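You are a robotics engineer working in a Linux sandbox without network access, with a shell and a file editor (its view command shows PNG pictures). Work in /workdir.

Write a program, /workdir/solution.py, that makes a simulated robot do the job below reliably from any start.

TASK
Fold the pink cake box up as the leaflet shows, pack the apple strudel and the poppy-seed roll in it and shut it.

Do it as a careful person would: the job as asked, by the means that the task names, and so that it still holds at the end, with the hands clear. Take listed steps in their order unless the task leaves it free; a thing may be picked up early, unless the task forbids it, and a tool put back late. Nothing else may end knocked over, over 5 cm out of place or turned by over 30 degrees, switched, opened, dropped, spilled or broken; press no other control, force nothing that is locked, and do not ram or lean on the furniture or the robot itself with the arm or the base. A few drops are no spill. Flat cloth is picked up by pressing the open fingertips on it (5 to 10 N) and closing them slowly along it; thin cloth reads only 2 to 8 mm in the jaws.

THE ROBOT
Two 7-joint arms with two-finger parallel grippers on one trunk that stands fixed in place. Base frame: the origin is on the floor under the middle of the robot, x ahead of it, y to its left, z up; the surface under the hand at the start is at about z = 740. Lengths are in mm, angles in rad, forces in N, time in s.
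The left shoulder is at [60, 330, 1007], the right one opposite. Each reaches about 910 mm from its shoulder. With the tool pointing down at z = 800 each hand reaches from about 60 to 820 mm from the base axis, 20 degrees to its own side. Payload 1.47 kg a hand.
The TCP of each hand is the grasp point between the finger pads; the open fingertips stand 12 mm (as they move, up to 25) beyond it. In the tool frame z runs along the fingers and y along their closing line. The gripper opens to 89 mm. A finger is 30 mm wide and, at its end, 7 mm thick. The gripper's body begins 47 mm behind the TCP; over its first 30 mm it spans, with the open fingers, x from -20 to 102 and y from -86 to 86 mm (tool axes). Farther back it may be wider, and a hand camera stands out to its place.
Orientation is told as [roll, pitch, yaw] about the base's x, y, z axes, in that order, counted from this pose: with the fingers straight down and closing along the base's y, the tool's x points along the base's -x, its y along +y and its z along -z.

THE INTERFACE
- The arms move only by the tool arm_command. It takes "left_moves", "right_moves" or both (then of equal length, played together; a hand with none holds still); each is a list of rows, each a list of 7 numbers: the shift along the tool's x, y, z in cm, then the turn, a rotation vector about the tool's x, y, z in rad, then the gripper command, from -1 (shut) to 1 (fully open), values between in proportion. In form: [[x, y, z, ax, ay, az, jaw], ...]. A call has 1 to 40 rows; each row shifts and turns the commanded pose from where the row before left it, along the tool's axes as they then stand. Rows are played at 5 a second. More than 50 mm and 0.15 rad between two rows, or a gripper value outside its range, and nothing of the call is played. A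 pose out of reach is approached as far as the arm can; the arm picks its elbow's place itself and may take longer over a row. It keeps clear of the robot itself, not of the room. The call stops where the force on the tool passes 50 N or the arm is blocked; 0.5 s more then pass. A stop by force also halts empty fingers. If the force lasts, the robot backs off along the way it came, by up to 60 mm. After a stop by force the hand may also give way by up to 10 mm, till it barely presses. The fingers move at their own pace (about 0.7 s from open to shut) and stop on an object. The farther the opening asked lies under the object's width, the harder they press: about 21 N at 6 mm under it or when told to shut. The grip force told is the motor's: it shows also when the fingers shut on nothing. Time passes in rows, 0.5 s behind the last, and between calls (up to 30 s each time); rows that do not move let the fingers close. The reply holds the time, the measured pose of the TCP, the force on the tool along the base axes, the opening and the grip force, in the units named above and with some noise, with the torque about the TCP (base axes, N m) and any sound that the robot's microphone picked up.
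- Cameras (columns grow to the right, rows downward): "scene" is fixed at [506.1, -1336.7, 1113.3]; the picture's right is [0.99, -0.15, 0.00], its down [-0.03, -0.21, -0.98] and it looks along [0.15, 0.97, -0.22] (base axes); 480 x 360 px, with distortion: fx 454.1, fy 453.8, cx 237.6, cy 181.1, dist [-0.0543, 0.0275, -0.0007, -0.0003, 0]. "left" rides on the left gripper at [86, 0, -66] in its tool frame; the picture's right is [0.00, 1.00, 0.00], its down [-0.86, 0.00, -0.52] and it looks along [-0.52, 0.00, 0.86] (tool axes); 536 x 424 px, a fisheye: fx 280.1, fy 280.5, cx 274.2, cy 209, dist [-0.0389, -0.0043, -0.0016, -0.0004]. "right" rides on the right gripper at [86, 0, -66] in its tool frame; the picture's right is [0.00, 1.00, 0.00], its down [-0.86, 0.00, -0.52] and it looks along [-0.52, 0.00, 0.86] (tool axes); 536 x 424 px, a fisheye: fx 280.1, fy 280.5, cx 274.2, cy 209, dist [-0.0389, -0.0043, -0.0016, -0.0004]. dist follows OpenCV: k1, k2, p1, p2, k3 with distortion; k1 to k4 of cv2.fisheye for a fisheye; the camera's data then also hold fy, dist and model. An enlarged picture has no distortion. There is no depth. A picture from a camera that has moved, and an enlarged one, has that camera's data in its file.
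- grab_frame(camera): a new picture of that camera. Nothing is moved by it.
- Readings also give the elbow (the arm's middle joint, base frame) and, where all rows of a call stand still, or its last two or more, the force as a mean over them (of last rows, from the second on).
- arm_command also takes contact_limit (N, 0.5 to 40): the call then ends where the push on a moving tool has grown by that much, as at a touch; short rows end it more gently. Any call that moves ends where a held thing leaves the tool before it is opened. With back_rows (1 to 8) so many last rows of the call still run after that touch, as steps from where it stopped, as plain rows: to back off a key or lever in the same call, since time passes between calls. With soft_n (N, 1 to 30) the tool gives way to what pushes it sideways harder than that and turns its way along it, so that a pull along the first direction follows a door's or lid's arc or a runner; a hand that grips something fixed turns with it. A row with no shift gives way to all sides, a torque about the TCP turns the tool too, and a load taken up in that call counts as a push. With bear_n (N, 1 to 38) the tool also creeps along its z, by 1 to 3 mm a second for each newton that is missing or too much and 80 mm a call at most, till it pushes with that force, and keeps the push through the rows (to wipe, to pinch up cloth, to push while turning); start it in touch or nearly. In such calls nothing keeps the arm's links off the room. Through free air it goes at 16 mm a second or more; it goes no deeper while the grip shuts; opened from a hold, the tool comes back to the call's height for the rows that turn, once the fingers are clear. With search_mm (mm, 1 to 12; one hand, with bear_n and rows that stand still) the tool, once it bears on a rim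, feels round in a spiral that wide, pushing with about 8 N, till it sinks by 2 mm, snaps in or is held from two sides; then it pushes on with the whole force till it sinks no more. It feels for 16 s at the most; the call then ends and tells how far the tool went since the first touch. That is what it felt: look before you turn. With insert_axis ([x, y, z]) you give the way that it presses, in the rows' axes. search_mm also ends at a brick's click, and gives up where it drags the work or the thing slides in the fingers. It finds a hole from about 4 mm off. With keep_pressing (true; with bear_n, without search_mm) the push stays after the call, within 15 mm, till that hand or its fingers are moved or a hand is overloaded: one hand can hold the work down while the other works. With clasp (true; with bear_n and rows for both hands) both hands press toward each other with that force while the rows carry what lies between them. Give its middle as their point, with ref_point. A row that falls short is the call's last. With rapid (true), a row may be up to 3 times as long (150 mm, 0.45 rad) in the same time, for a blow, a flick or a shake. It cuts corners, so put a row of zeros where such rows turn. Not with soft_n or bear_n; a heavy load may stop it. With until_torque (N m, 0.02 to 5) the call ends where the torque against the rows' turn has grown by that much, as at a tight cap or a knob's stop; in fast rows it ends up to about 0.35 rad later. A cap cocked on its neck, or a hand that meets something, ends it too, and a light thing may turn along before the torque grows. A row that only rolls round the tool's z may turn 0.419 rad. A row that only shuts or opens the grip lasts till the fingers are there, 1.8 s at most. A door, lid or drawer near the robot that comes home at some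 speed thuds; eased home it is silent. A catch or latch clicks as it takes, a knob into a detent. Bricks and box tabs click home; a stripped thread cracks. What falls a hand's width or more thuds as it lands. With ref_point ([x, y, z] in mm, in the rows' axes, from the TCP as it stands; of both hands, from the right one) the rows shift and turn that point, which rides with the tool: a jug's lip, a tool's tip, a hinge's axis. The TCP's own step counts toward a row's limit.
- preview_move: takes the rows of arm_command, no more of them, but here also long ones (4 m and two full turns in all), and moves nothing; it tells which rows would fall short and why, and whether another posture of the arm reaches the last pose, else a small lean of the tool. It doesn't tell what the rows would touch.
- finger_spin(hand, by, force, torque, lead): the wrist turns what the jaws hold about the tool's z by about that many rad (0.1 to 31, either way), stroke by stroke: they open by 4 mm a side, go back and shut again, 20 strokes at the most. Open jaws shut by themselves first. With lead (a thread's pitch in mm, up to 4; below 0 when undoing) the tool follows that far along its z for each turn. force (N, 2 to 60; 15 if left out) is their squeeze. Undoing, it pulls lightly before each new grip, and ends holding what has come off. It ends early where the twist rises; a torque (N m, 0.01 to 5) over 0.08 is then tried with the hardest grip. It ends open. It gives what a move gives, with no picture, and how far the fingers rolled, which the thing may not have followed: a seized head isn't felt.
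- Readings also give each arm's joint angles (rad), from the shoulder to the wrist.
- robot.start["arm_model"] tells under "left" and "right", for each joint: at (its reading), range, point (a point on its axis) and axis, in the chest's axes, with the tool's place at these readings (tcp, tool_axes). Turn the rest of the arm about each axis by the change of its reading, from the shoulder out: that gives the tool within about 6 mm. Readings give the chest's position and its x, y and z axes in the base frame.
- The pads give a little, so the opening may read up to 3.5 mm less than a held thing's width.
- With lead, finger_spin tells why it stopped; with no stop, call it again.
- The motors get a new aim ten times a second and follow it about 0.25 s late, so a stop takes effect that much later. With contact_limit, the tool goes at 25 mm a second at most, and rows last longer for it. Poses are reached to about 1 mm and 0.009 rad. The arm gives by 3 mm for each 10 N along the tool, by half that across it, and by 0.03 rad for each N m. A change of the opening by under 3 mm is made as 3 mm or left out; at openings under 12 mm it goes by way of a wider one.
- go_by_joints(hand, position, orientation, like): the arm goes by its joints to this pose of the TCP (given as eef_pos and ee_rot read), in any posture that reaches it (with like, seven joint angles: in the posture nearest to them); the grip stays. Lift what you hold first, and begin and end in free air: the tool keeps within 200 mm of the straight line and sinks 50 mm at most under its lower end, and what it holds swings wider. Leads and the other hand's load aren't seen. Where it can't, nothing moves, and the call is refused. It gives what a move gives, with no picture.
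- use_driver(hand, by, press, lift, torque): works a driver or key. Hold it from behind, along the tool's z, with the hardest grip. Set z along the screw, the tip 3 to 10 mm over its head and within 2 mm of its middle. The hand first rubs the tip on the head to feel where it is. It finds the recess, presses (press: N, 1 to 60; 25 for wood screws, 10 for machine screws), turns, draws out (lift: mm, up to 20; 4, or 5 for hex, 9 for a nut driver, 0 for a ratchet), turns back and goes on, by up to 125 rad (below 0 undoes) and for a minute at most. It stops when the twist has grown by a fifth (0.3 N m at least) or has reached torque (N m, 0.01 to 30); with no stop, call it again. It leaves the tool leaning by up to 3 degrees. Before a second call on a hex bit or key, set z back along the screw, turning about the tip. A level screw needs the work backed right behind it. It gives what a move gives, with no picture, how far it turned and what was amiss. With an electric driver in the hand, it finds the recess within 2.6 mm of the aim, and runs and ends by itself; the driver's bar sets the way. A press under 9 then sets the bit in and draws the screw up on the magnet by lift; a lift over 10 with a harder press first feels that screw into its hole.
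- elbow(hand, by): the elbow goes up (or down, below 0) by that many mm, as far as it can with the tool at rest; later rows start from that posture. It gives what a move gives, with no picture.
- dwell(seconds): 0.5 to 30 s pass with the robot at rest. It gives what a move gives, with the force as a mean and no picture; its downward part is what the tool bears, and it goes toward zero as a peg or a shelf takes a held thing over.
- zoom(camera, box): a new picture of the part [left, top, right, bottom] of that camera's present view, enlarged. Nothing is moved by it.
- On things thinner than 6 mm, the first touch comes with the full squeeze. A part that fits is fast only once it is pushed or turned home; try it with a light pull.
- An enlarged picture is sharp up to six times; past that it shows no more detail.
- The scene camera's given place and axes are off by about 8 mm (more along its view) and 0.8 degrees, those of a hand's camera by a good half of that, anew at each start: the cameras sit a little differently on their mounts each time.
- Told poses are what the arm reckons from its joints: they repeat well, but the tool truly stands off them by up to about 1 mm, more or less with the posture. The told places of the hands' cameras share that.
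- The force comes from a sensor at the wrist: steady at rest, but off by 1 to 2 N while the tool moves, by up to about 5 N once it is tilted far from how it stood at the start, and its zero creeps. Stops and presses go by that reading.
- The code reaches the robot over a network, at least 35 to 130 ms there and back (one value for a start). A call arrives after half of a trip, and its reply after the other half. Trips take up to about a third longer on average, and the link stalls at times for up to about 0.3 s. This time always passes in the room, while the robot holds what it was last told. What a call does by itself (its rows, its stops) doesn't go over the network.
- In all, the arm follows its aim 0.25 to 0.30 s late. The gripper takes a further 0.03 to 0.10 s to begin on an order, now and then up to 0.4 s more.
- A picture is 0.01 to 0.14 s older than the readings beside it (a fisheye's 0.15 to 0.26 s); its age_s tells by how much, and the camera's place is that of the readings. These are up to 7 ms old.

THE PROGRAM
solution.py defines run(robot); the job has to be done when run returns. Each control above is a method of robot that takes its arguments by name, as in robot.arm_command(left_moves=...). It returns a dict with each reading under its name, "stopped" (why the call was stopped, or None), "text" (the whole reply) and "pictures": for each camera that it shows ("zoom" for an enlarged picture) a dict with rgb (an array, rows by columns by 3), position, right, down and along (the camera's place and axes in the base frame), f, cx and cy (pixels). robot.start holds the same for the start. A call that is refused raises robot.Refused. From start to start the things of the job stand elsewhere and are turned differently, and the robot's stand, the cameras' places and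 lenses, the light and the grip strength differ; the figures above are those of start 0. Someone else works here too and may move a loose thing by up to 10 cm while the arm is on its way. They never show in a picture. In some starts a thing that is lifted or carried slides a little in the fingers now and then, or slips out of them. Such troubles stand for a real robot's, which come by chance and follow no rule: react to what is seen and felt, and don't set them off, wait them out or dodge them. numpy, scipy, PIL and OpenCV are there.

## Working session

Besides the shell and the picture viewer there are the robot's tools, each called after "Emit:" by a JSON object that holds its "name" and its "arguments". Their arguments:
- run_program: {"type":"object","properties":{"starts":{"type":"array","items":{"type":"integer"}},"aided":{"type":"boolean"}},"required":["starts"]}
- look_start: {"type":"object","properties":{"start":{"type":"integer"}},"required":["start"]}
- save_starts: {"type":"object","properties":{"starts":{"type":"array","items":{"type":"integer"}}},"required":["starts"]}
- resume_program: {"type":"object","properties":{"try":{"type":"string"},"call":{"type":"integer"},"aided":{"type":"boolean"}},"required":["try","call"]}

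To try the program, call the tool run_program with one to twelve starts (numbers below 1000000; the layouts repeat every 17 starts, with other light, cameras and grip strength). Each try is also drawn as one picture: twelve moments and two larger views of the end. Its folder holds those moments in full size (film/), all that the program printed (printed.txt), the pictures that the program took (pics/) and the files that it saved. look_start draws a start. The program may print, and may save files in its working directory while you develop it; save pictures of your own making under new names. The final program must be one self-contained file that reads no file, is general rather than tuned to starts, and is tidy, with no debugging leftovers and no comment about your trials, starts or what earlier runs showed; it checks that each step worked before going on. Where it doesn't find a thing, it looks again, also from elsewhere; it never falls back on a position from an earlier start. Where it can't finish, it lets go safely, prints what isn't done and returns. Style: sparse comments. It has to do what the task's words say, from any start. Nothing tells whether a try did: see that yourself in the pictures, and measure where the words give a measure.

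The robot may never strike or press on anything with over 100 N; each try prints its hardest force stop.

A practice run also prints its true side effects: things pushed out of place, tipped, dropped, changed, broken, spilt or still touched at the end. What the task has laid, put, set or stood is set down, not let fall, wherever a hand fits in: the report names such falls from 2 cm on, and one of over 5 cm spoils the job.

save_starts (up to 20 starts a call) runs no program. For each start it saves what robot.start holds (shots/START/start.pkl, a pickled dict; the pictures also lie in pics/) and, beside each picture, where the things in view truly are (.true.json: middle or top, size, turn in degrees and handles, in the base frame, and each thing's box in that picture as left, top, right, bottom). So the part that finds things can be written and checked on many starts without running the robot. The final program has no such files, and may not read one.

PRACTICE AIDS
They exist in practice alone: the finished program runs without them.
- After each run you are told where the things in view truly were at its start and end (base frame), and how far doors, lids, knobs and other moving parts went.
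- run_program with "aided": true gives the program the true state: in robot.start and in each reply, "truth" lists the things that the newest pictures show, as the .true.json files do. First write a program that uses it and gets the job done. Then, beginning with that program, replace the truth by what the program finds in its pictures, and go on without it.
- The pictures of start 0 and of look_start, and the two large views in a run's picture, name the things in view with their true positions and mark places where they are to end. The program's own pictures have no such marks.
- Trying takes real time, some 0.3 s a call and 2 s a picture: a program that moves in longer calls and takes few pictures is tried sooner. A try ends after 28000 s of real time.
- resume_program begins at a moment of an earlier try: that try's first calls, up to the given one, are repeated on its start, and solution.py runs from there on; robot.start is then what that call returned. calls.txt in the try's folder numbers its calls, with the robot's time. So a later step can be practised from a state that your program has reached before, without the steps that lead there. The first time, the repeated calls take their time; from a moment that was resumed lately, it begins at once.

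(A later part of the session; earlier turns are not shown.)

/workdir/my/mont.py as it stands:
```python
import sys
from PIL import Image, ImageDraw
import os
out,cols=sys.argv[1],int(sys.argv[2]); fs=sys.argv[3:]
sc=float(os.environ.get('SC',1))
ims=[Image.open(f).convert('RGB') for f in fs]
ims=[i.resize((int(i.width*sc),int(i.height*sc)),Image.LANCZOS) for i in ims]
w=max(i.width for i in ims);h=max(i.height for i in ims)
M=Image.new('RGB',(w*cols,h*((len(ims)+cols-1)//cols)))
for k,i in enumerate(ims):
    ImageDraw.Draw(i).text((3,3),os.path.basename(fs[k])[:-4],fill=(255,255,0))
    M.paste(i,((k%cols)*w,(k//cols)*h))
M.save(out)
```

Emit:
{"name": "run_program", "arguments": {"starts": [0], "aided": true}}

```text
start 0: the program ran to its end; ended at 69 s after 44 calls; force stops 0; side effects: none; picture: runs/013_start0/film.png
truly, at the start (base frame, mm): pink cake box middle [607.0, -113.0, 741.0], turned 175.0 degrees; apple strudel middle [800.0, 210.0, 769.0], turned -145.0 degrees; pink cake box inside top [607.0, -115.0, 743.0], turned 175.0 degrees; poppy-seed roll middle [731.0, 162.0, 769.0], turned -145.0 degrees; pink cake box right front ear middle [502.0, 18.0, 741.0], turned to -0.0 degrees (shut 90.0, open 0.0); pink cake box right back ear middle [482.0, -223.0, 741.0], turned to 0.0 degrees (shut 90.0, open 0.0); pink cake box right side middle [492.0, -104.0, 741.0], turned to 0.0 degrees (shut 90.0, open 0.0); pink cake box inner wall middle [622.0, 61.0, 741.0], turned to 0.0 degrees (shut 90.0, open 0.0); pink cake box right lid wing middle [481.0, -343.0, 741.0], turned to 0.0 degrees (shut 90.0, open 0.0); pink cake box wall top middle [619.0, 34.0, 741.0], turned to -0.0 degrees (shut 90.0, open 0.0); pink cake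 box front wall middle [617.0, 7.0, 741.0], turned to -0.0 degrees (shut 90.0, open 0.0); pink cake box back wall middle [597.0, -234.0, 741.0], turned to -0.0 degrees (shut 90.0, open 0.0); pink cake box lid middle [587.0, -349.0, 741.0], turned to 0.0 degrees (shut 90.0, open 0.0); cooling board middle [765.0, 186.0, 747.0], turned -145.0 degrees; pink cake box left back ear middle [712.0, -243.0, 741.0], turned to 0.0 degrees (shut 90.0, open 0.0); pink cake box lid flap middle [578.0, -459.0, 741.0], turned to 0.0 degrees (shut 90.0, open 0.0)
truly, at the end (base frame, mm): pink cake box middle [625.0, -111.0, 742.0], turned 176.0 degrees; apple strudel middle [800.0, 210.0, 769.0], turned -145.0 degrees; pink cake box inside top [625.0, -113.0, 743.0], turned 176.0 degrees; poppy-seed roll middle [731.0, 162.0, 769.0], turned -145.0 degrees; pink cake box right lid wing middle [503.0, -343.0, 742.0], turned to 0.1 degrees (shut 90.0, open 0.0); pink cake box lid middle [609.0, -347.0, 741.0], turned to 0.0 degrees (shut 90.0, open 0.0); pink cake box lid flap middle [602.0, -457.0, 742.0], turned to 0.1 degrees (shut 90.0, open 0.0); pink cake box right back ear middle [502.0, -223.0, 742.0], turned to 0.1 degrees (shut 90.0, open 0.0); pink cake box back wall middle [617.0, -231.0, 742.0], turned to -0.0 degrees (shut 90.0, open 0.0); pink cake box left lid wing middle [714.0, -357.0, 742.0], turned to 0.2 degrees (shut 90.0, open 0.0); pink cake box left back ear middle [732.0, -239.0, 742.0], turned to 0.2 degrees (shut 90.0, open 0.0); pink cake box right side middle [509.0, -103.0, 742.0], turned to 0.0 degrees (shut 90.0, open 0.0); pink cake box left side middle [740.0, -119.0, 742.0], turned to 0.0 degrees (shut 90.0, open 0.0); pink cake box right front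 ear middle [518.0, 19.0, 742.0], turned to 0.1 degrees (shut 90.0, open 0.0); pink cake box front wall middle [633.0, 10.0, 742.0], turned to 0.1 degrees (shut 90.0, open 0.0); cake box leaflet middle [946.0, -290.0, 873.0], turned -70.0 degrees
truly, parts that move: pink cake box right front ear turns from 90 (shut) to 0 (open) degrees: -0 at the start, -0 to 0.1 on the way, 0.1 at the end; pink cake box right back ear turns from 90 (shut) to 0 (open) degrees: 0 at the start, 0 to 0.1 on the way, 0.1 at the end; pink cake box right side turns from 90 (shut) to 0 (open) degrees: 0 at the start, 0 to 0.1 on the way, 0 at the end; pink cake box inner wall turns from 90 (shut) to 0 (open) degrees: 0 at the start, 0 to 0 on the way, -0 at the end; pink cake box right lid wing turns from 90 (shut) to 0 (open) degrees: 0 at the start, 0 to 0.5 on the way, 0.1 at the end; pink cake box wall top turns from 90 (shut) to 0 (open) degrees: -0 at the start, -0 to -0 on the way, -0 at the end; pink cake box front wall turns from 90 (shut) to 0 (open) degrees: -0 at the start, -0 to 0.2 on the way, 0.1 at the end; pink cake box back wall turns from 90 (shut) to 0 (open) degrees: -0 at the start, -0.1 to -0 on the way, -0 at the end
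1 -250.5   24.2] err=[0. 0. 0.] F=[ 0.4 -0.2  0.3] w=52.9 stopped in row 4 ( [0.05, 0.24, -0.1, 2.44, 0.05, 0.42, -1.57]
dz 0.6604643849683498
r t=43.3 p=[-104.  -250.6   23.7] err=[ 0.6 -0.6  5.5] F=[-3.4 -2.2 12.2] w=54.8 
r t=44.3 p=[-100.5 -250.1   25. ] err=[-0.3 -0.1  5.3] F=[-5.2 -0.1 11.7] w=45.6  8.9  | box [618.0, -112.0, 742.0] 176.0 tilt 0
8 48.882611256072266 2.504909216224278
16 48.455086520192275 8.094024707917923
24 47.80079938240388 13.71451890433674
32 46.924515023287256 19.381021344551566
40 45.83273747715982 25.10962084227981
48 44.533782252799504 30.918438835226585
r t=46.1 p=[ -88.7 -250.    32.2] err=[0. 0. 0.] F=[-0.5  0.1  1.8] w=41.6 stopped in row 3 ( 0.0  | box [621.0, -112.0, 742.0] 176.0 tilt 0
r t=47.9 p=[ -77.3 -249.6   32.5] err=[0.9 0.4 0.5] F=[1.7 0.1 3.2] w=39.7  0.4  | box [620.0, -112.0, 742.0] 175.0 tilt 0
r t=50.2 p=[-118.8 -249.4   42. ] err=[-0.3  0.6 -0.1] F=[ 0.2  0.1 -0.1] w=88.8   | box [620.0, -112.0, 742.0] 176.0 tilt 0
r t=52.2 p=[ -85.2 -250.7   12.9] err=[ 3.3 -0.7  3.1] F=[ 1.4 -0.5  5.8] w=89.6   | box [620.0, -112.0, 742.0] 176.0 tilt 0
40 76.6 10.7 r t=54.2 p=[ -75.4 -250.5   25.7] err=[0. 0. 0.] F=[-0.6 -0.2  1.4] w=75.9 stopped in row 6 ( 0.2  | box [625.0, -112.0, 742.0] 176.0 tilt 0
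70 66.1 22.7 r t=56.0 p=[ -65.4 -250.3   31.9] err=[ 1.  -0.3  0.8] F=[0.9 0.5 2.7] w=66.7  1.3  | box [624.0, -112.0, 742.0] 176.0 tilt 0
100 50.7 32.8 r t=57.9 p=[ -52.  -249.7   34.2] err=[-0.1  0.3 -0. ] F=[-0.5 -0.2  1.7] w=51.3  0.1  | box [624.0, -111.0, 741.0] 176.0 tilt 0
130 31.9 38.1 r t=59.7 p=[ -39.8 -249.7   31.2] err=[ 0.   0.3 -0. ] F=[-0.3  0.4  2.8] w=32.1  0.1  | box [625.0, -111.0, 742.0] 176.0 tilt 0
140 r t=61.3 p=[ -41.4 -249.9   42.3] err=[-0.   0.1 -0.9] F=[ 0.1  0.2 -0.4] w=31.6   | box [625.0, -111.0, 742.0] 176.0 tilt 0
150 r t=62.4 p=[ -40.9 -250.1   40.6] err=[-0.  -0.1 -1.1] F=[-0.1  0.1  0.1] w=31.6   | box [625.0, -111.0, 742.0] 176.0 tilt 0
160 r t=63.4 p=[ -40.9 -249.6   39.2] err=[0.6 0.4 0. ] F=[-0.2 -0.6 -0.1] w=31.6   | box [625.0, -111.0, 742.0] 176.0 tilt 0
170 r t=64.2 p=[ -40.1 -249.6   33.3] err=[-0.3  0.4 -0.6] F=[-0.   0.1 -0.2] w=31.6   | box [625.0, -111.0, 742.0] 176.0 tilt 0
176 r t=65.1 p=[ -39.1 -249.5   30.2] err=[ 0.2  0.5 -0.4] F=[-0.2 -0.1  0.2] w=31.6   | box [625.0, -111.0, 742.0] 176.0 tilt 0
180 r t=65.9 p=[ -39.2 -249.5   27.8] err=[-0.1  0.5 -0.5] F=[-0.1 -0.1  0.8] w=31.6   | box [625.0, -111.0, 742.0] 176.0 tilt 0
 | box [625.0, -111.0, 742.0] 176.0 tilt 0
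```

```bash
cd /workdir; cd runs/013*; cut -c1-200 printed.txt | head -42; python3 ../../my/mont.py ../../my/m.png 2 [ab]?.png
```

```text
jump left [-0.28, -0.81, -0.0, 2.61, 0.0, 1.35, 2.86] 0.0 [-0.33, -0.82, 0.03, 2.61, 0.02, 1.35, 2.83] 
jump right [0.29, -0.02, -0.0, 2.11, 0.0, 1.05, -1.2] 0.0 [0.38, -0.02, -0.09, 2.11, 0.0, 1.04, -1.2] 
a r t=12.8 p=[-113.     0.    22.2] err=[0. 0. 0.] F=[ 0.2 -0.3  0.3] w=62.1 stopped in row 5 ( [0.41, 0.39, 0.07, 2.2, -0.1, 0.52, -0.92]
dz 0.3627017879859977
r t=13.7 p=[-112.7    0.2   21.8] err=[0.6 0.2 5.6] F=[-1.7 -1.4 10.5] w=63.2 
r t=14.8 p=[-109.3    1.7   23.9] err=[-0.3  1.7  5.8] F=[-3.5 -0.   9.9] w=54.8  5.6  | box [611.0, -113.0, 741.0] 175.0 tilt 0
8 57.84697831130062 3.2664171434692792
16 57.3814452409394 9.195779562119073
24 56.67645274060158 15.16062206245636
32 55.737932845976864 21.176957488387572
40 54.573959459038846 27.26217224964552
48 53.19484835546041 33.435523630792474
r t=16.5 p=[-97.9   1.1  32.1] err=[0. 0. 0.] F=[-0.8 -0.3  1.7] w=50.0 stopped in row 3 ( 0.0  | box [613.0, -113.0, 741.0] 175.0 tilt 0
r t=17.7 p=[-84.4   0.4  33.9] err=[1.  0.4 0.2] F=[ 0.7 -0.4  2.3] w=48.1  0.2  | box [612.0, -113.0, 741.0] 175.0 tilt 0
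r t=20.1 p=[-123.     0.3   41.9] err=[ 0.   0.3 -0.2] F=[0.2 0.  0. ] w=88.8   | box [618.0, -114.0, 741.0] 175.0 tilt 0
r t=22.1 p=[-95.5  -0.3  13.5] err=[ 2.5 -0.3  4. ] F=[-0.9 -2.   8.3] w=89.6   | box [618.0, -114.0, 741.0] 175.0 tilt 0
40 80.1 14.2 r t=24.0 p=[-86.    0.2  26.1] err=[2.3 0.2 2.2] F=[ 1.3 -0.5  3.4] w=81.3  1.5  | box [618.0, -113.0, 741.0] 175.0 tilt 0
70 68.9 29.2 r t=25.8 p=[-73.3  -0.7  33.7] err=[ 0.2 -0.7 -0.3] F=[-0.6  0.3  1.9] w=69.7  0.1  | box [616.0, -113.0, 741.0] 175.0 tilt 0
100 52.4 43.6 r t=27.6 p=[-53.7   0.3  37.7] err=[1.4 0.3 1.3] F=[1.6 0.8 3.7] w=52.9  0.0  | box [617.0, -113.0, 741.0] 175.0 tilt 0
SHORT right 16.9 [0.24, 1.39, 0.22, 0.43, 0.1, 2.04, -1.12] right hand out of reach, approached as far as the arm can: row 1 (row 1: the arm is stretched; short by 6.0 mm and 0.07 rad)
130 31.7 56.9 r t=29.0 p=[-53.6   0.3  37.2] err=[0. 0. 0.] F=[1.  1.3 3.1] w=45.9  0.0  | box [616.0, -113.0, 741.0] 175.0 tilt 0
140 r t=30.9 p=[-40.3  -1.1  47.3] err=[-1.2 -1.1 -1.4] F=[ 0.4  0.5 -0.1] w=32.1   | box [616.0, -113.0, 741.0] 175.0 tilt 0
150 r t=31.9 p=[-38.1  -0.9  43.8] err=[-0.5 -0.9 -2.1] F=[ 0.1 -0.2 -0.3] w=32.1   | box [616.0, -113.0, 741.0] 175.0 tilt 0
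160 r t=33.0 p=[-38.2  -0.7  40.2] err=[-0.5 -0.7 -1.8] F=[ 0.  -0.2 -0.1] w=32.1   | box [616.0, -113.0, 741.0] 175.0 tilt 0
170 r t=33.8 p=[-35.7  -0.7  33.7] err=[-0.1 -0.7 -1.4] F=[ 0.1  0.1 -0.3] w=32.1   | box [616.0, -113.0, 741.0] 175.0 tilt 0
176 r t=34.7 p=[-36.   -0.7  29.1] err=[-1.1 -0.7 -1.8] F=[ 0.1 -0.1  0. ] w=32.1   | box [616.0, -113.0, 741.0] 175.0 tilt 0
180 r t=35.5 p=[-35.6  -0.3  28. ] err=[-1.  -0.3 -0. ] F=[-0.5 -0.7  2.7] w=32.1   | box [616.0, -113.0, 741.0] 175.0 tilt 0
 | box [616.0, -113.0, 741.0] 175.0 tilt 0
b r t=42.4 p=[-105.1 -250.5   24.2] err=[0. 0. 0.] F=[ 0.4 -0.2  0.3] w=52.9 stopped in row 4 ( [0.05, 0.24, -0.1, 2.44, 0.05, 0.42, -1.57]
dz 0.6604643849683498
r t=43.3 p=[-104.  -250.6   23.7] err=[ 0.6 -0.6  5.5] F=[-3.4 -2.2 12.2] w=54.8 
r t=44.3 p=[-100.5 -250.1   25. ] err=[-0.3 -0.1  5.3] F=[-5.2 -0.1 11.7] w=45.6  8.9  | box [618.0, -112.0, 742.0] 176.0 tilt 0
8 48.882611256072266 2.504909216224278
16 48.455086520192275 8.094024707917923
24 47.80079938240388 13.71451890433674
32 46.924515023287256 19.381021344551566
40 45.83273747715982 25.10962084227981
48 44.533782252799504 30.918438835226585
r t=46.1 p=[ -88.7 -250.    32.2] err=[0. 0. 0.] F=[-0.5  0.1  1.8] w=41.6 stopped in row 3 ( 0.0  | box [621.0, -112.0, 742.0] 176.0 tilt 0
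r t=47.9 p=[ -77.3 -249.6   32.5] err=[0.9 0.4 0.5] F=[1.7 0.1 3.2] w=39.7  0.4  | box [620.0, -112.0, 742.0] 175.0 tilt 0
r t=50.2 p=[-118.8 -249.4   42. ] err=[-0.3  0.6 -0.1] F=[ 0.2  0.1 -0.1] w=88.8   | box [620.0, -112.0, 742.0] 176.0 tilt 0
r t=52.2 p=[ -85.2 -250.7   12.9] err=[ 3.3 -0.7  3.1] F=[ 1.4 -0.5  5.8] w=89.6   | box [620.0, -112.0, 742.0] 176.0 tilt 0
```

View /workdir/my/m.png

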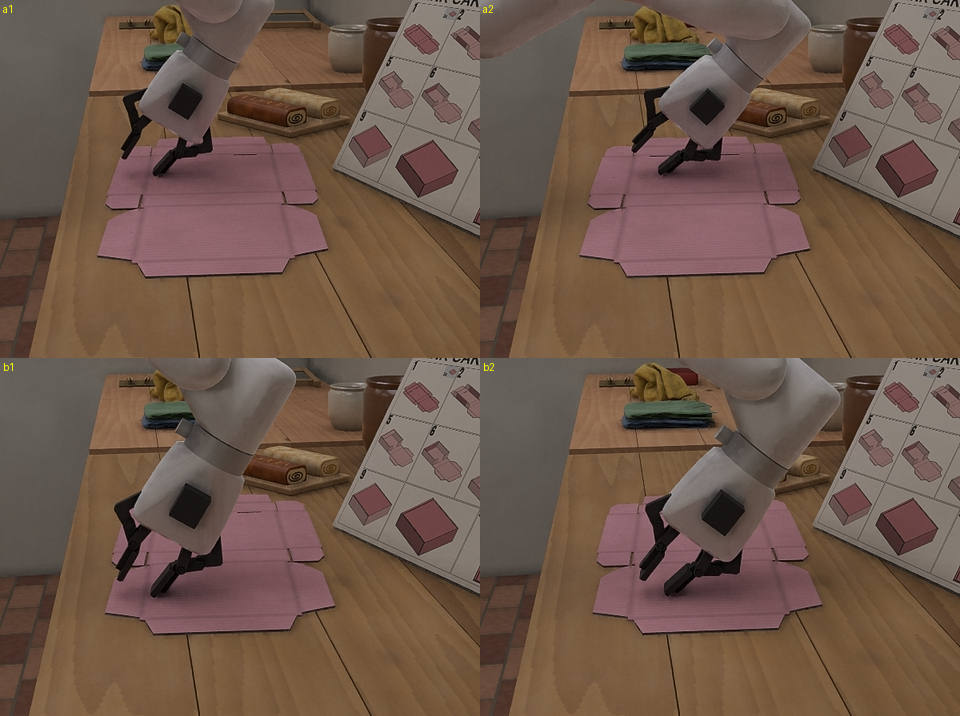

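```bash
cd /workdir; ls; ls runs; cat my/lib0.py
```

```text
my
pics
runs
shots
solution.py
start0
002_start7
003_start2
004_start7
005_start6
006_start6
007_start0
008_start0
009_start0
010_start0
011_start0
012_start0
013_start0
import numpy as np, time
from PIL import Image
from scipy.spatial.transform import Rotation as Rot
np.set_printoptions(precision=1,suppress=True,linewidth=200)
MODEL={'left': {'at': [0.67108, -0.30072, -0.26512, 2.22599, -0.08343, 1.20794, -2.69461], 'range': [[-3.05433, 3.05433], [-2.02458, 2.05949], [-3.05433, 3.05433], [-0.05236, 3.15905], [-3.05433, 3.05433], [-1.65806, 3.10669], [-3.05433, 3.05433]], 'point': [[60.0, 330.0, 0.0], [60.0, 330.0, 0.0], [-8.0, 384.0, 279.9], [38.5, 364.6, 294.9], [354.7, 220.2, 245.4], [354.7, 220.2, 245.4], [423.3, 187.4, 148.3]], 'axis': [[0.0, 0.0, -1.0], [0.6218, 0.7832, 0.0], [0.2319, -0.1841, -0.9551], [0.4041, 0.9114, -0.0776], [-0.843, 0.404, 0.3553], [0.4323, 0.9017, 0.0004], [0.0002, -0.0005, 1.0]], 'slides': [False, False, False, False, False, False, False], 'tcp': [423.2, 187.5, -1.5], 'tool_axes': [[-1.0, 0.0, 0.0002], [0.0, 1.0, 0.0005], [-0.0002, 0.0005, -1.0]]}, 'right': {'at': [1.39155, -0.5681, -0.7957, 2.07939, -0.39567, 1.48772, -2.42793], 'range': [[-3.05433, 3.05433], [-2.02458, 2.05949], [-3.05433, 3.05433], [-0.05236, 3.15905], [-3.05433, 3.05433], [-1.65806, 3.10669], [-3.05433, 3.05433]], 'point': [[60.0, -330.0, 0.0], [60.0, -330.0, 0.0], [31.9, -485.1, 247.0], [74.3, -461.3, 266.7], [356.0, -256.2, 310.1], [356.0, -256.2, 310.1], [413.5, -206.3, 213.2]], 'axis': [[0.0, 0.0, 1.0], [-0.984, 0.1783, 0.0], [-0.0959, -0.5294, 0.8429], [-0.5813, 0.7172, 0.3843], [0.7525, 0.6535, -0.0816], [-0.6557, 0.755, 0.0002], [0.001, 0.0011, -1.0]], 'slides': [False, False, False, False, False, False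, False], 'tcp': [413.7, -206.1, 63.4], 'tool_axes': [[-1.0, -0.0015, -0.001], [-0.0015, 1.0, 0.0011], [0.001, 0.0011, -1.0]]}}
R0=np.diag([-1.,1,-1])
def Rx(a): return Rot.from_rotvec([np.radians(a),0,0]).as_matrix()
def Ry(a): return Rot.from_rotvec([0,np.radians(a),0]).as_matrix()
def Rz(a): return Rot.from_rotvec([0,0,np.radians(a)]).as_matrix()
def rotv(v):
    a=np.sqrt(v@v)
    if a<1e-12: return np.eye(3)
    x,y,z=v/a; K=np.array([[0,-z,y],[z,0,-x],[-y,x,0]])
    return np.eye(3)+np.sin(a)*K+(1-np.cos(a))*K@K
def logr(R): return Rot.from_matrix(R).as_rotvec()
class Arm:
    def __init__(s,m,chest):
        s.at=np.array(m['at']); s.lim=np.array(m['range']); s.pt=np.array(m['point'])+chest; s.ax=np.array(m['axis'],float)
        s.ax/=np.linalg.norm(s.ax,axis=1)[:,None]
        s.tcp=np.array(m['tcp'])+chest; s.R=Rot.from_matrix(np.array(m['tool_axes']).T).as_matrix(); s.sg=np.sign(s.ax[0,2])
    def fk(s,q):
        R=np.eye(3); t=np.zeros(3); P=[];A=[]
        for i in range(7):
            P.append(R@s.pt[i]+t); A.append(R@s.ax[i])
            E=rotv(s.ax[i]*(q[i]-s.at[i])); t=t+R@(s.pt[i]-E@s.pt[i]); R=R@E
        return R@s.tcp+t,R@s.R,np.array(P),np.array(A)
    def ik(s,p,R,q,pull=0.0,it=60):
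        q=np.array(q,float)
        for k in range(it):
            p0,R0_,P,A=s.fk(q)
            e=np.r_[(p-p0)/300,logr(R@R0_.T)]
            J=np.vstack([np.cross(A,p0-P).T/300,A.T])
            Ji=J.T@np.linalg.inv(J@J.T+1e-4*np.eye(6))
            d=Ji@e
            if pull and k<it-15:
                g=np.zeros(7); g[2]=-q[2]; g[4]=-0.5*q[4]
                d+=pull*(np.eye(7)-Ji@J)@g
            elif np.abs(e).max()<2e-4: break
            q+=d*min(1,0.4/(np.abs(d).max()+1e-9))
        return q,np.abs(e).max()
    def posture(s,p,R):
        w=p-247*R[:,2]-s.pt[0]; az=np.arctan2(w[1],w[0])
        q7=(az-np.arctan2(R[1,0],R[0,0])+np.pi)%(2*np.pi)-np.pi
        return s.ik(p,R,[s.sg*az,0.3,0,1.5,0,1.2,s.sg*q7],pull=0.4)
def tip(w): return np.sqrt(3025-(w/2-9)**2)-29.9
class Bot:
    def __init__(s,robot):
        s.r=robot; s.last=robot.start; s.T={}; s.cmd={}; s.jaw={}
        s.note(robot.start); s.arm={h:Arm(MODEL[h],np.array([0,0,1007.])) for h in('left','right')}
        for h in('left','right'):
            s.cmd[h]=s.pose(h); s.jaw[h]=np.clip(s.last[h+'_gripper_width']/44.5-1,-1,1)
    def note(s,r):
        if 'left_eef_pos' in r: s.last=r
        for t in r.get('truth',[]) or []: s.T[t['name'].replace('pink cake box ','')]=t
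        return r
    def pose(s,h):
        return np.array(s.last[h+'_eef_pos'],float),Rot.from_euler('xyz',s.last[h+'_ee_rot']).as_matrix()@R0
    def rows(s,h,way,n):
        p,R=s.cmd[h]; out=[]
        for (q,Q,j),k in zip(way,n):
            dv=Rot.from_matrix(R.T@Q).as_rotvec()/k; dp=(q-p)/k
            for i in range(k):
                out.append([*(R.T@dp/10),*dv,j]); R=R@Rot.from_rotvec(dv).as_matrix()
            p,R=q,Q
        return out
    def go(s,left=None,right=None,step=40,turn=0.13,**kw):
        W={h:w if isinstance(w,list) else [w] for h,w in(('left',left),('right',right)) if w is not None}
        m=max(len(w) for w in W.values()); n=np.ones(m,int)
        for h,w in W.items():
            p,R=s.cmd[h]; j=s.jaw[h]; full=[]
            for i in range(m):
                x=w[min(i,len(w)-1)]
                q=p if x[0] is None else np.array(x[0],float); Q=R if len(x)<2 or x[1] is None else x[1]
                if len(x)>2 and x[2] is not None: j=float(np.clip(x[2]/44.5-1,-1,1))
                n[i]=max(n[i],np.ceil(np.linalg.norm(q-p)/step),np.ceil(Rot.from_matrix(R.T@Q).magnitude()/turn))
                full.append((q,Q,j)); p,R=q,Q
            W[h]=full
        rows={h:s.rows(h,w,n) for h,w in W.items()}
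        for i in range(0,n.sum(),40):
            r=s.note(s.r.arm_command(**{h+'_moves':[[float(v) for v in x] for x in rw[i:i+40]] for h,rw in rows.items()},**kw))
            if r['stopped']: break
        for h,w in W.items():
            s.jaw[h]=w[-1][2]
            s.cmd[h]=s.pose(h) if r['stopped'] or 'bear_n' in kw or 'soft_n' in kw else w[-1][:2]
            e=np.linalg.norm(s.pose(h)[0]-s.cmd[h][0]); f=np.linalg.norm(r[h+'_ft_force'])
            if e>3+f*0.6 or Rot.from_matrix(s.pose(h)[1].T@s.cmd[h][1]).magnitude()>0.06:
                print('SHORT',h,round(e,1),np.array(r[h+'_joint angles']).round(2).tolist(),s.extra(r)); s.cmd[h]=s.pose(h)
        return r
    def jump(s,h,p,R):
        q,e=s.arm[h].posture(np.array(p,float),R)
        r=s.note(s.r.go_by_joints(hand=h,position=[float(v) for v in p],orientation=[float(v) for v in Rot.from_matrix(R@R0).as_euler('xyz')],like=[float(v) for v in q]))
        print('jump',h,q.round(2).tolist(),round(e,4),np.array(r[h+'_joint angles']).round(2).tolist(),s.extra(r))
        s.cmd[h]=(np.array(p,float),R)
    def q(s,h): return np.array(s.last[h+'_joint angles']).round(2).tolist()
    def press(s,h,n,d=(0,0,-1),rows=6,keep=True):
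        ax=s.cmd[h][1].T@np.array(d,float)
        r=s.note(s.r.arm_command(**{h+'_moves':[[0,0,0,0,0,0,float(s.jaw[h])]]*rows},bear_n=n,insert_axis=[float(v) for v in ax],**({'keep_pressing':True} if keep else {})))
        s.cmd[h]=s.pose(h); return r
    def bear(s,h,n,d,moves,**kw):
        R=s.cmd[h][1]
        rows=[[*[float(v) for v in R.T@np.array(m,float)/10],0,0,0,float(s.jaw[h])] for m in moves]
        r=s.note(s.r.arm_command(**{h+'_moves':rows},bear_n=n,insert_axis=[float(v) for v in R.T@np.array(d,float)],**kw))
        s.cmd[h]=s.pose(h); return r
    def extra(s,r): return ' / '.join(l for l in r['text'].split('\n') if not l.startswith(('left_','right_','chest','time','left joints','right joints')))
    def shot(s,cam,name,box=None):
        r=s.note(s.r.grab_frame(camera=cam) if box is None else s.r.zoom(camera=cam,box=[int(v) for v in box]))
        p=r['pictures'][cam if box is None else 'zoom']
        if name: Image.fromarray(p['rgb']).save(name+'.png')
        return p
    def frame(s):
        b=s.T['pink cake box']; c=np.array(b['centre'],float); c[2]=740
        s.c=c; s.psi=(b['yaw']+360)%360-180; s.B=Rz(s.psi)
    def P(s,*v): return s.c+s.B@np.array(v,float)
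    def angles(s):
        return ' '.join(f"{n.replace('right','R').replace('left','L').replace('front','f').replace('back','b').replace(' ','')}={t['now']:.0f}" for n,t in s.T.items() if 'now' in t and abs(t['now'])>0.5)+f" | box {s.T['pink cake box']['centre']} {s.T['pink cake box']['yaw']} tilt {s.T['pink cake box']['tilt']}"
    def st(s,h):
        p,R=s.pose(h)
        return f"{h[0]} t={s.last['time']} p={s.B.T@(p-s.c)} err={s.B.T@(p-s.cmd[h][0])} F={s.B.T@np.array(s.last[h+'_ft_force'])} w={s.last[h+'_gripper_width']} {(s.last['stopped'] or '')[:18]}"
Z=np.array([0,0,1.])
class Hinge:
    """u: inward, cam: camera side"""
    def __init__(s,H,u,cam):
        s.H=np.array(H,float); s.u=np.array(u,float); x=np.cross(s.u,Z); s.x=x*np.sign(x@cam)
    def pose(s,A,tau,w):
        t=np.radians(tau); d=-np.sin(t)*s.u-np.cos(t)*Z; c=np.cos(t)*s.u-np.sin(t)*Z
        p=s.H+A[0]*s.u+A[1]*Z-tip(w)*d-(w/2+7)*c
        return p,np.array([s.x,np.cross(d,s.x),d]).T,w
def wt(a,r,e,A):
    a=np.radians(a); A=np.array(A,float)
    K=np.array([-r*np.cos(a)-1.5*np.sin(a),1.5+r*np.sin(a)-1.5*np.cos(a)])
    v=K-A; L=np.sqrt(max(v@v-e*e,1)); t=np.arctan2(v[1],-v[0])-np.arctan2(e,L)
    if a-t>np.pi/2:
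        v=K-e*np.array([-np.cos(a),np.sin(a)])-A; L=np.hypot(*v); t=np.arctan2(v[1],-v[0])
    return L-7,np.degrees(t)
```

```bash
cd /workdir; cat my/cam.py; cat my/geo.py; cat my/mont.py; diff <(cat my/lib0.py) solution.py | head -150
```

```text
import numpy as np, cv2, json
from PIL import Image
def load(f):
    c=json.load(open(f[:-4]+'.json')); c={k:(np.array(v) if isinstance(v,list) else v) for k,v in c.items()}
    c['rgb']=np.array(Image.open(f).convert('RGB')); return c
def project(c,P):
    d=np.asarray(P,float)-c['position']; x,y,z=d@c['right'],d@c['down'],d@c['along']
    m=c.get('model'); fy=c.get('fy',c['f'])
    if m=='fisheye':
        r=np.hypot(x,y)+1e-9; t=np.arctan2(r,z); k=c['dist']; t2=t*t
        s=t*(1+t2*(k[0]+t2*(k[1]+t2*(k[2]+t2*k[3]))))/r; u,v=x*s,y*s; bad=t>1.35
    else:
        bad=z<1; z=np.maximum(z,1); u,v=x/z,y/z
        if m=='radial':
            k1,k2,p1,p2,k3=c['dist']; r2=u*u+v*v; s=1+r2*(k1+r2*(k2+r2*k3)); bad|=r2>1
            u,v=u*s+2*p1*u*v+p2*(r2+2*u*u),v*s+p1*(r2+2*v*v)+2*p2*u*v
    out=np.stack([u*c['f']+c['cx'],v*fy+c['cy']],-1); out[bad]=-1e4
    return out
def rect(c,o,ex,ey,w,h):
    j,i=np.meshgrid(np.arange(w),np.arange(h))
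    uv=project(c,np.array(o)+j[...,None]*np.array(ex)+i[...,None]*np.array(ey)).astype(np.float32)
    return cv2.remap(c['rgb'],uv[...,0],uv[...,1],cv2.INTER_CUBIC)
import json,numpy as np,collections
D=collections.defaultdict(list)
for i in range(17):
    T={}
    for c in ['scene','left','right']:
        for t in json.load(open(f'shots/{i}/pics/000_{c}.true.json'))['things']: T[t['name']]=t
    b=T['pink cake box']; c=np.array(b['centre']); 
    far=[t for n,t in T.items() if n in('pink cake box lid flap','pink cake box lid')]
    if far:
        f=max(far,key=lambda t:np.linalg.norm(np.array(t['pivot'])-c)); d=c-np.array(f['pivot']); 
        psi=np.arctan2(d[1],d[0])-np.pi/2
    else: psi=np.radians(b['yaw']-180)
    R=np.array([[np.cos(psi),-np.sin(psi),0],[np.sin(psi),np.cos(psi),0],[0,0,1]])
    for n,t in T.items():
        if n.startswith('pink cake box ') and 'pivot' in t:
            D[n].append(np.r_[R.T@(np.array(t['pivot'])-c),R.T@(np.array(t['centre'])-c)])
np.set_printoptions(precision=1,suppress=True)
for n,v in D.items(): print(n,len(v),np.mean(v,0),np.std(v,0).max().round(2))
import sys
from PIL import Image, ImageDraw
import os
out,cols=sys.argv[1],int(sys.argv[2]); fs=sys.argv[3:]
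sc=float(os.environ.get('SC',1))
ims=[Image.open(f).convert('RGB') for f in fs]
ims=[i.resize((int(i.width*sc),int(i.height*sc)),Image.LANCZOS) for i in ims]
w=max(i.width for i in ims);h=max(i.height for i in ims)
M=Image.new('RGB',(w*cols,h*((len(ims)+cols-1)//cols)))
for k,i in enumerate(ims):
    ImageDraw.Draw(i).text((3,3),os.path.basename(fs[k])[:-4],fill=(255,255,0))
    M.paste(i,((k%cols)*w,(k//cols)*h))
M.save(out)
134a135,171
> def fold(b,h,name,Hb,ub,r,cam):
>     b.frame(); g=Hinge(b.P(*Hb,0),b.B@np.array([*ub,0.]),cam)
>     w=r+14; t0=-np.degrees(3/(w+7))
>     b.go(**{h:[g.pose((17,60),t0,w),g.pose((17,8),t0,w)]}); b.cmd[h]=b.pose(h)
>     b.go(**{h:g.pose((17,-4),t0,w)},contact_limit=2,step=2); print(name,b.st(h),b.q(h))
>     dz=b.cmd[h][0][2]-g.pose((17,3),t0,w)[0][2]; print('dz',dz)
>     z=3+dz-6
>     b.go(**{h:g.pose((17,z),t0,w)}); print(b.st(h))
>     b.go(**{h:[g.pose((17,z),t0,w-9)]*2}); print(b.st(h),b.last[h+'_finger_force'],b.angles())
>     way=[]
>     for a in (8,16,24,32,40,48):
>         ww,t=wt(a,r,0,(17,3)); print(a,ww,t)
>         way.append(g.pose((17+a*0.05,z),t+t0*0,ww-5))
>     for x in (way[:3],way[3:]):
>         b.go(**{h:x},turn=0.145); print(b.st(h),b.last[h+'_finger_force'],b.angles())
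>     b.shot('scene',name+'1',[100,130,340,310])
>     b.go(**{h:[g.pose((20,z+3),30,w+6),g.pose((20,15),15,w+20),g.pose((20,30),0,89)]}); print(b.st(h),b.angles()); b.cmd[h]=b.pose(h)
>     b.frame(); g=Hinge(b.P(*Hb,0),b.B@np.array([*ub,0.]),cam)
>     s=min(r+11,96-r-3); e=7
>     b.go(**{h:[g.pose((s,20),0,89),g.pose((s,z),0,89)]},step=10); print(b.st(h),b.angles())
>     for aa in ((20,30,40),(50,60,70),(80,90,100),(110,120,130)):
>         way=[]
>         for a in aa:
>             ww,t=wt(a,r,e,(s,3)); way+=[g.pose((s,z),t,min(ww,89))]*2
>         b.go(**{h:way}); print(aa[-1],round(ww,1),round(t,1),b.st(h),b.last[h+'_finger_force'],b.angles())
>     b.shot('scene',name+'2',[100,130,340,310])
>     for a in (140,150,160,170,176,180):
>         A=np.radians(a); Q=np.array([-(r-e)*np.cos(A)-1.5*np.sin(A),1.5+(r-e)*np.sin(A)-1.5*np.cos(A)])
>         t=max(0,(160-a)*0.8); T=np.radians(t)
>         b.go(**{h:g.pose(Q+(ww+7)*np.array([np.cos(T),-np.sin(T)])+[0,dz],t,ww)}); print(a,b.st(h),b.angles())
>     b.go(**{h:[g.pose((ww+7+20,30),0,ww),g.pose((ww+7-10,60),0,ww),g.pose((ww+7-10,90),0,ww)]},step=10); print(b.angles())
> def run(robot):
>     b=Bot(robot); b.frame()
>     b.jump('left',[300,400,1000],R0)
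>     b.jump('right',[500,-200,950],b.B@Rz(-90)@R0)
>     fold(b,'right','a',(-91.5,0),(1,0),48,[0,1,0])
>     fold(b,'right','b',(-87,-250),(1,0),39,[0,1,0])
```

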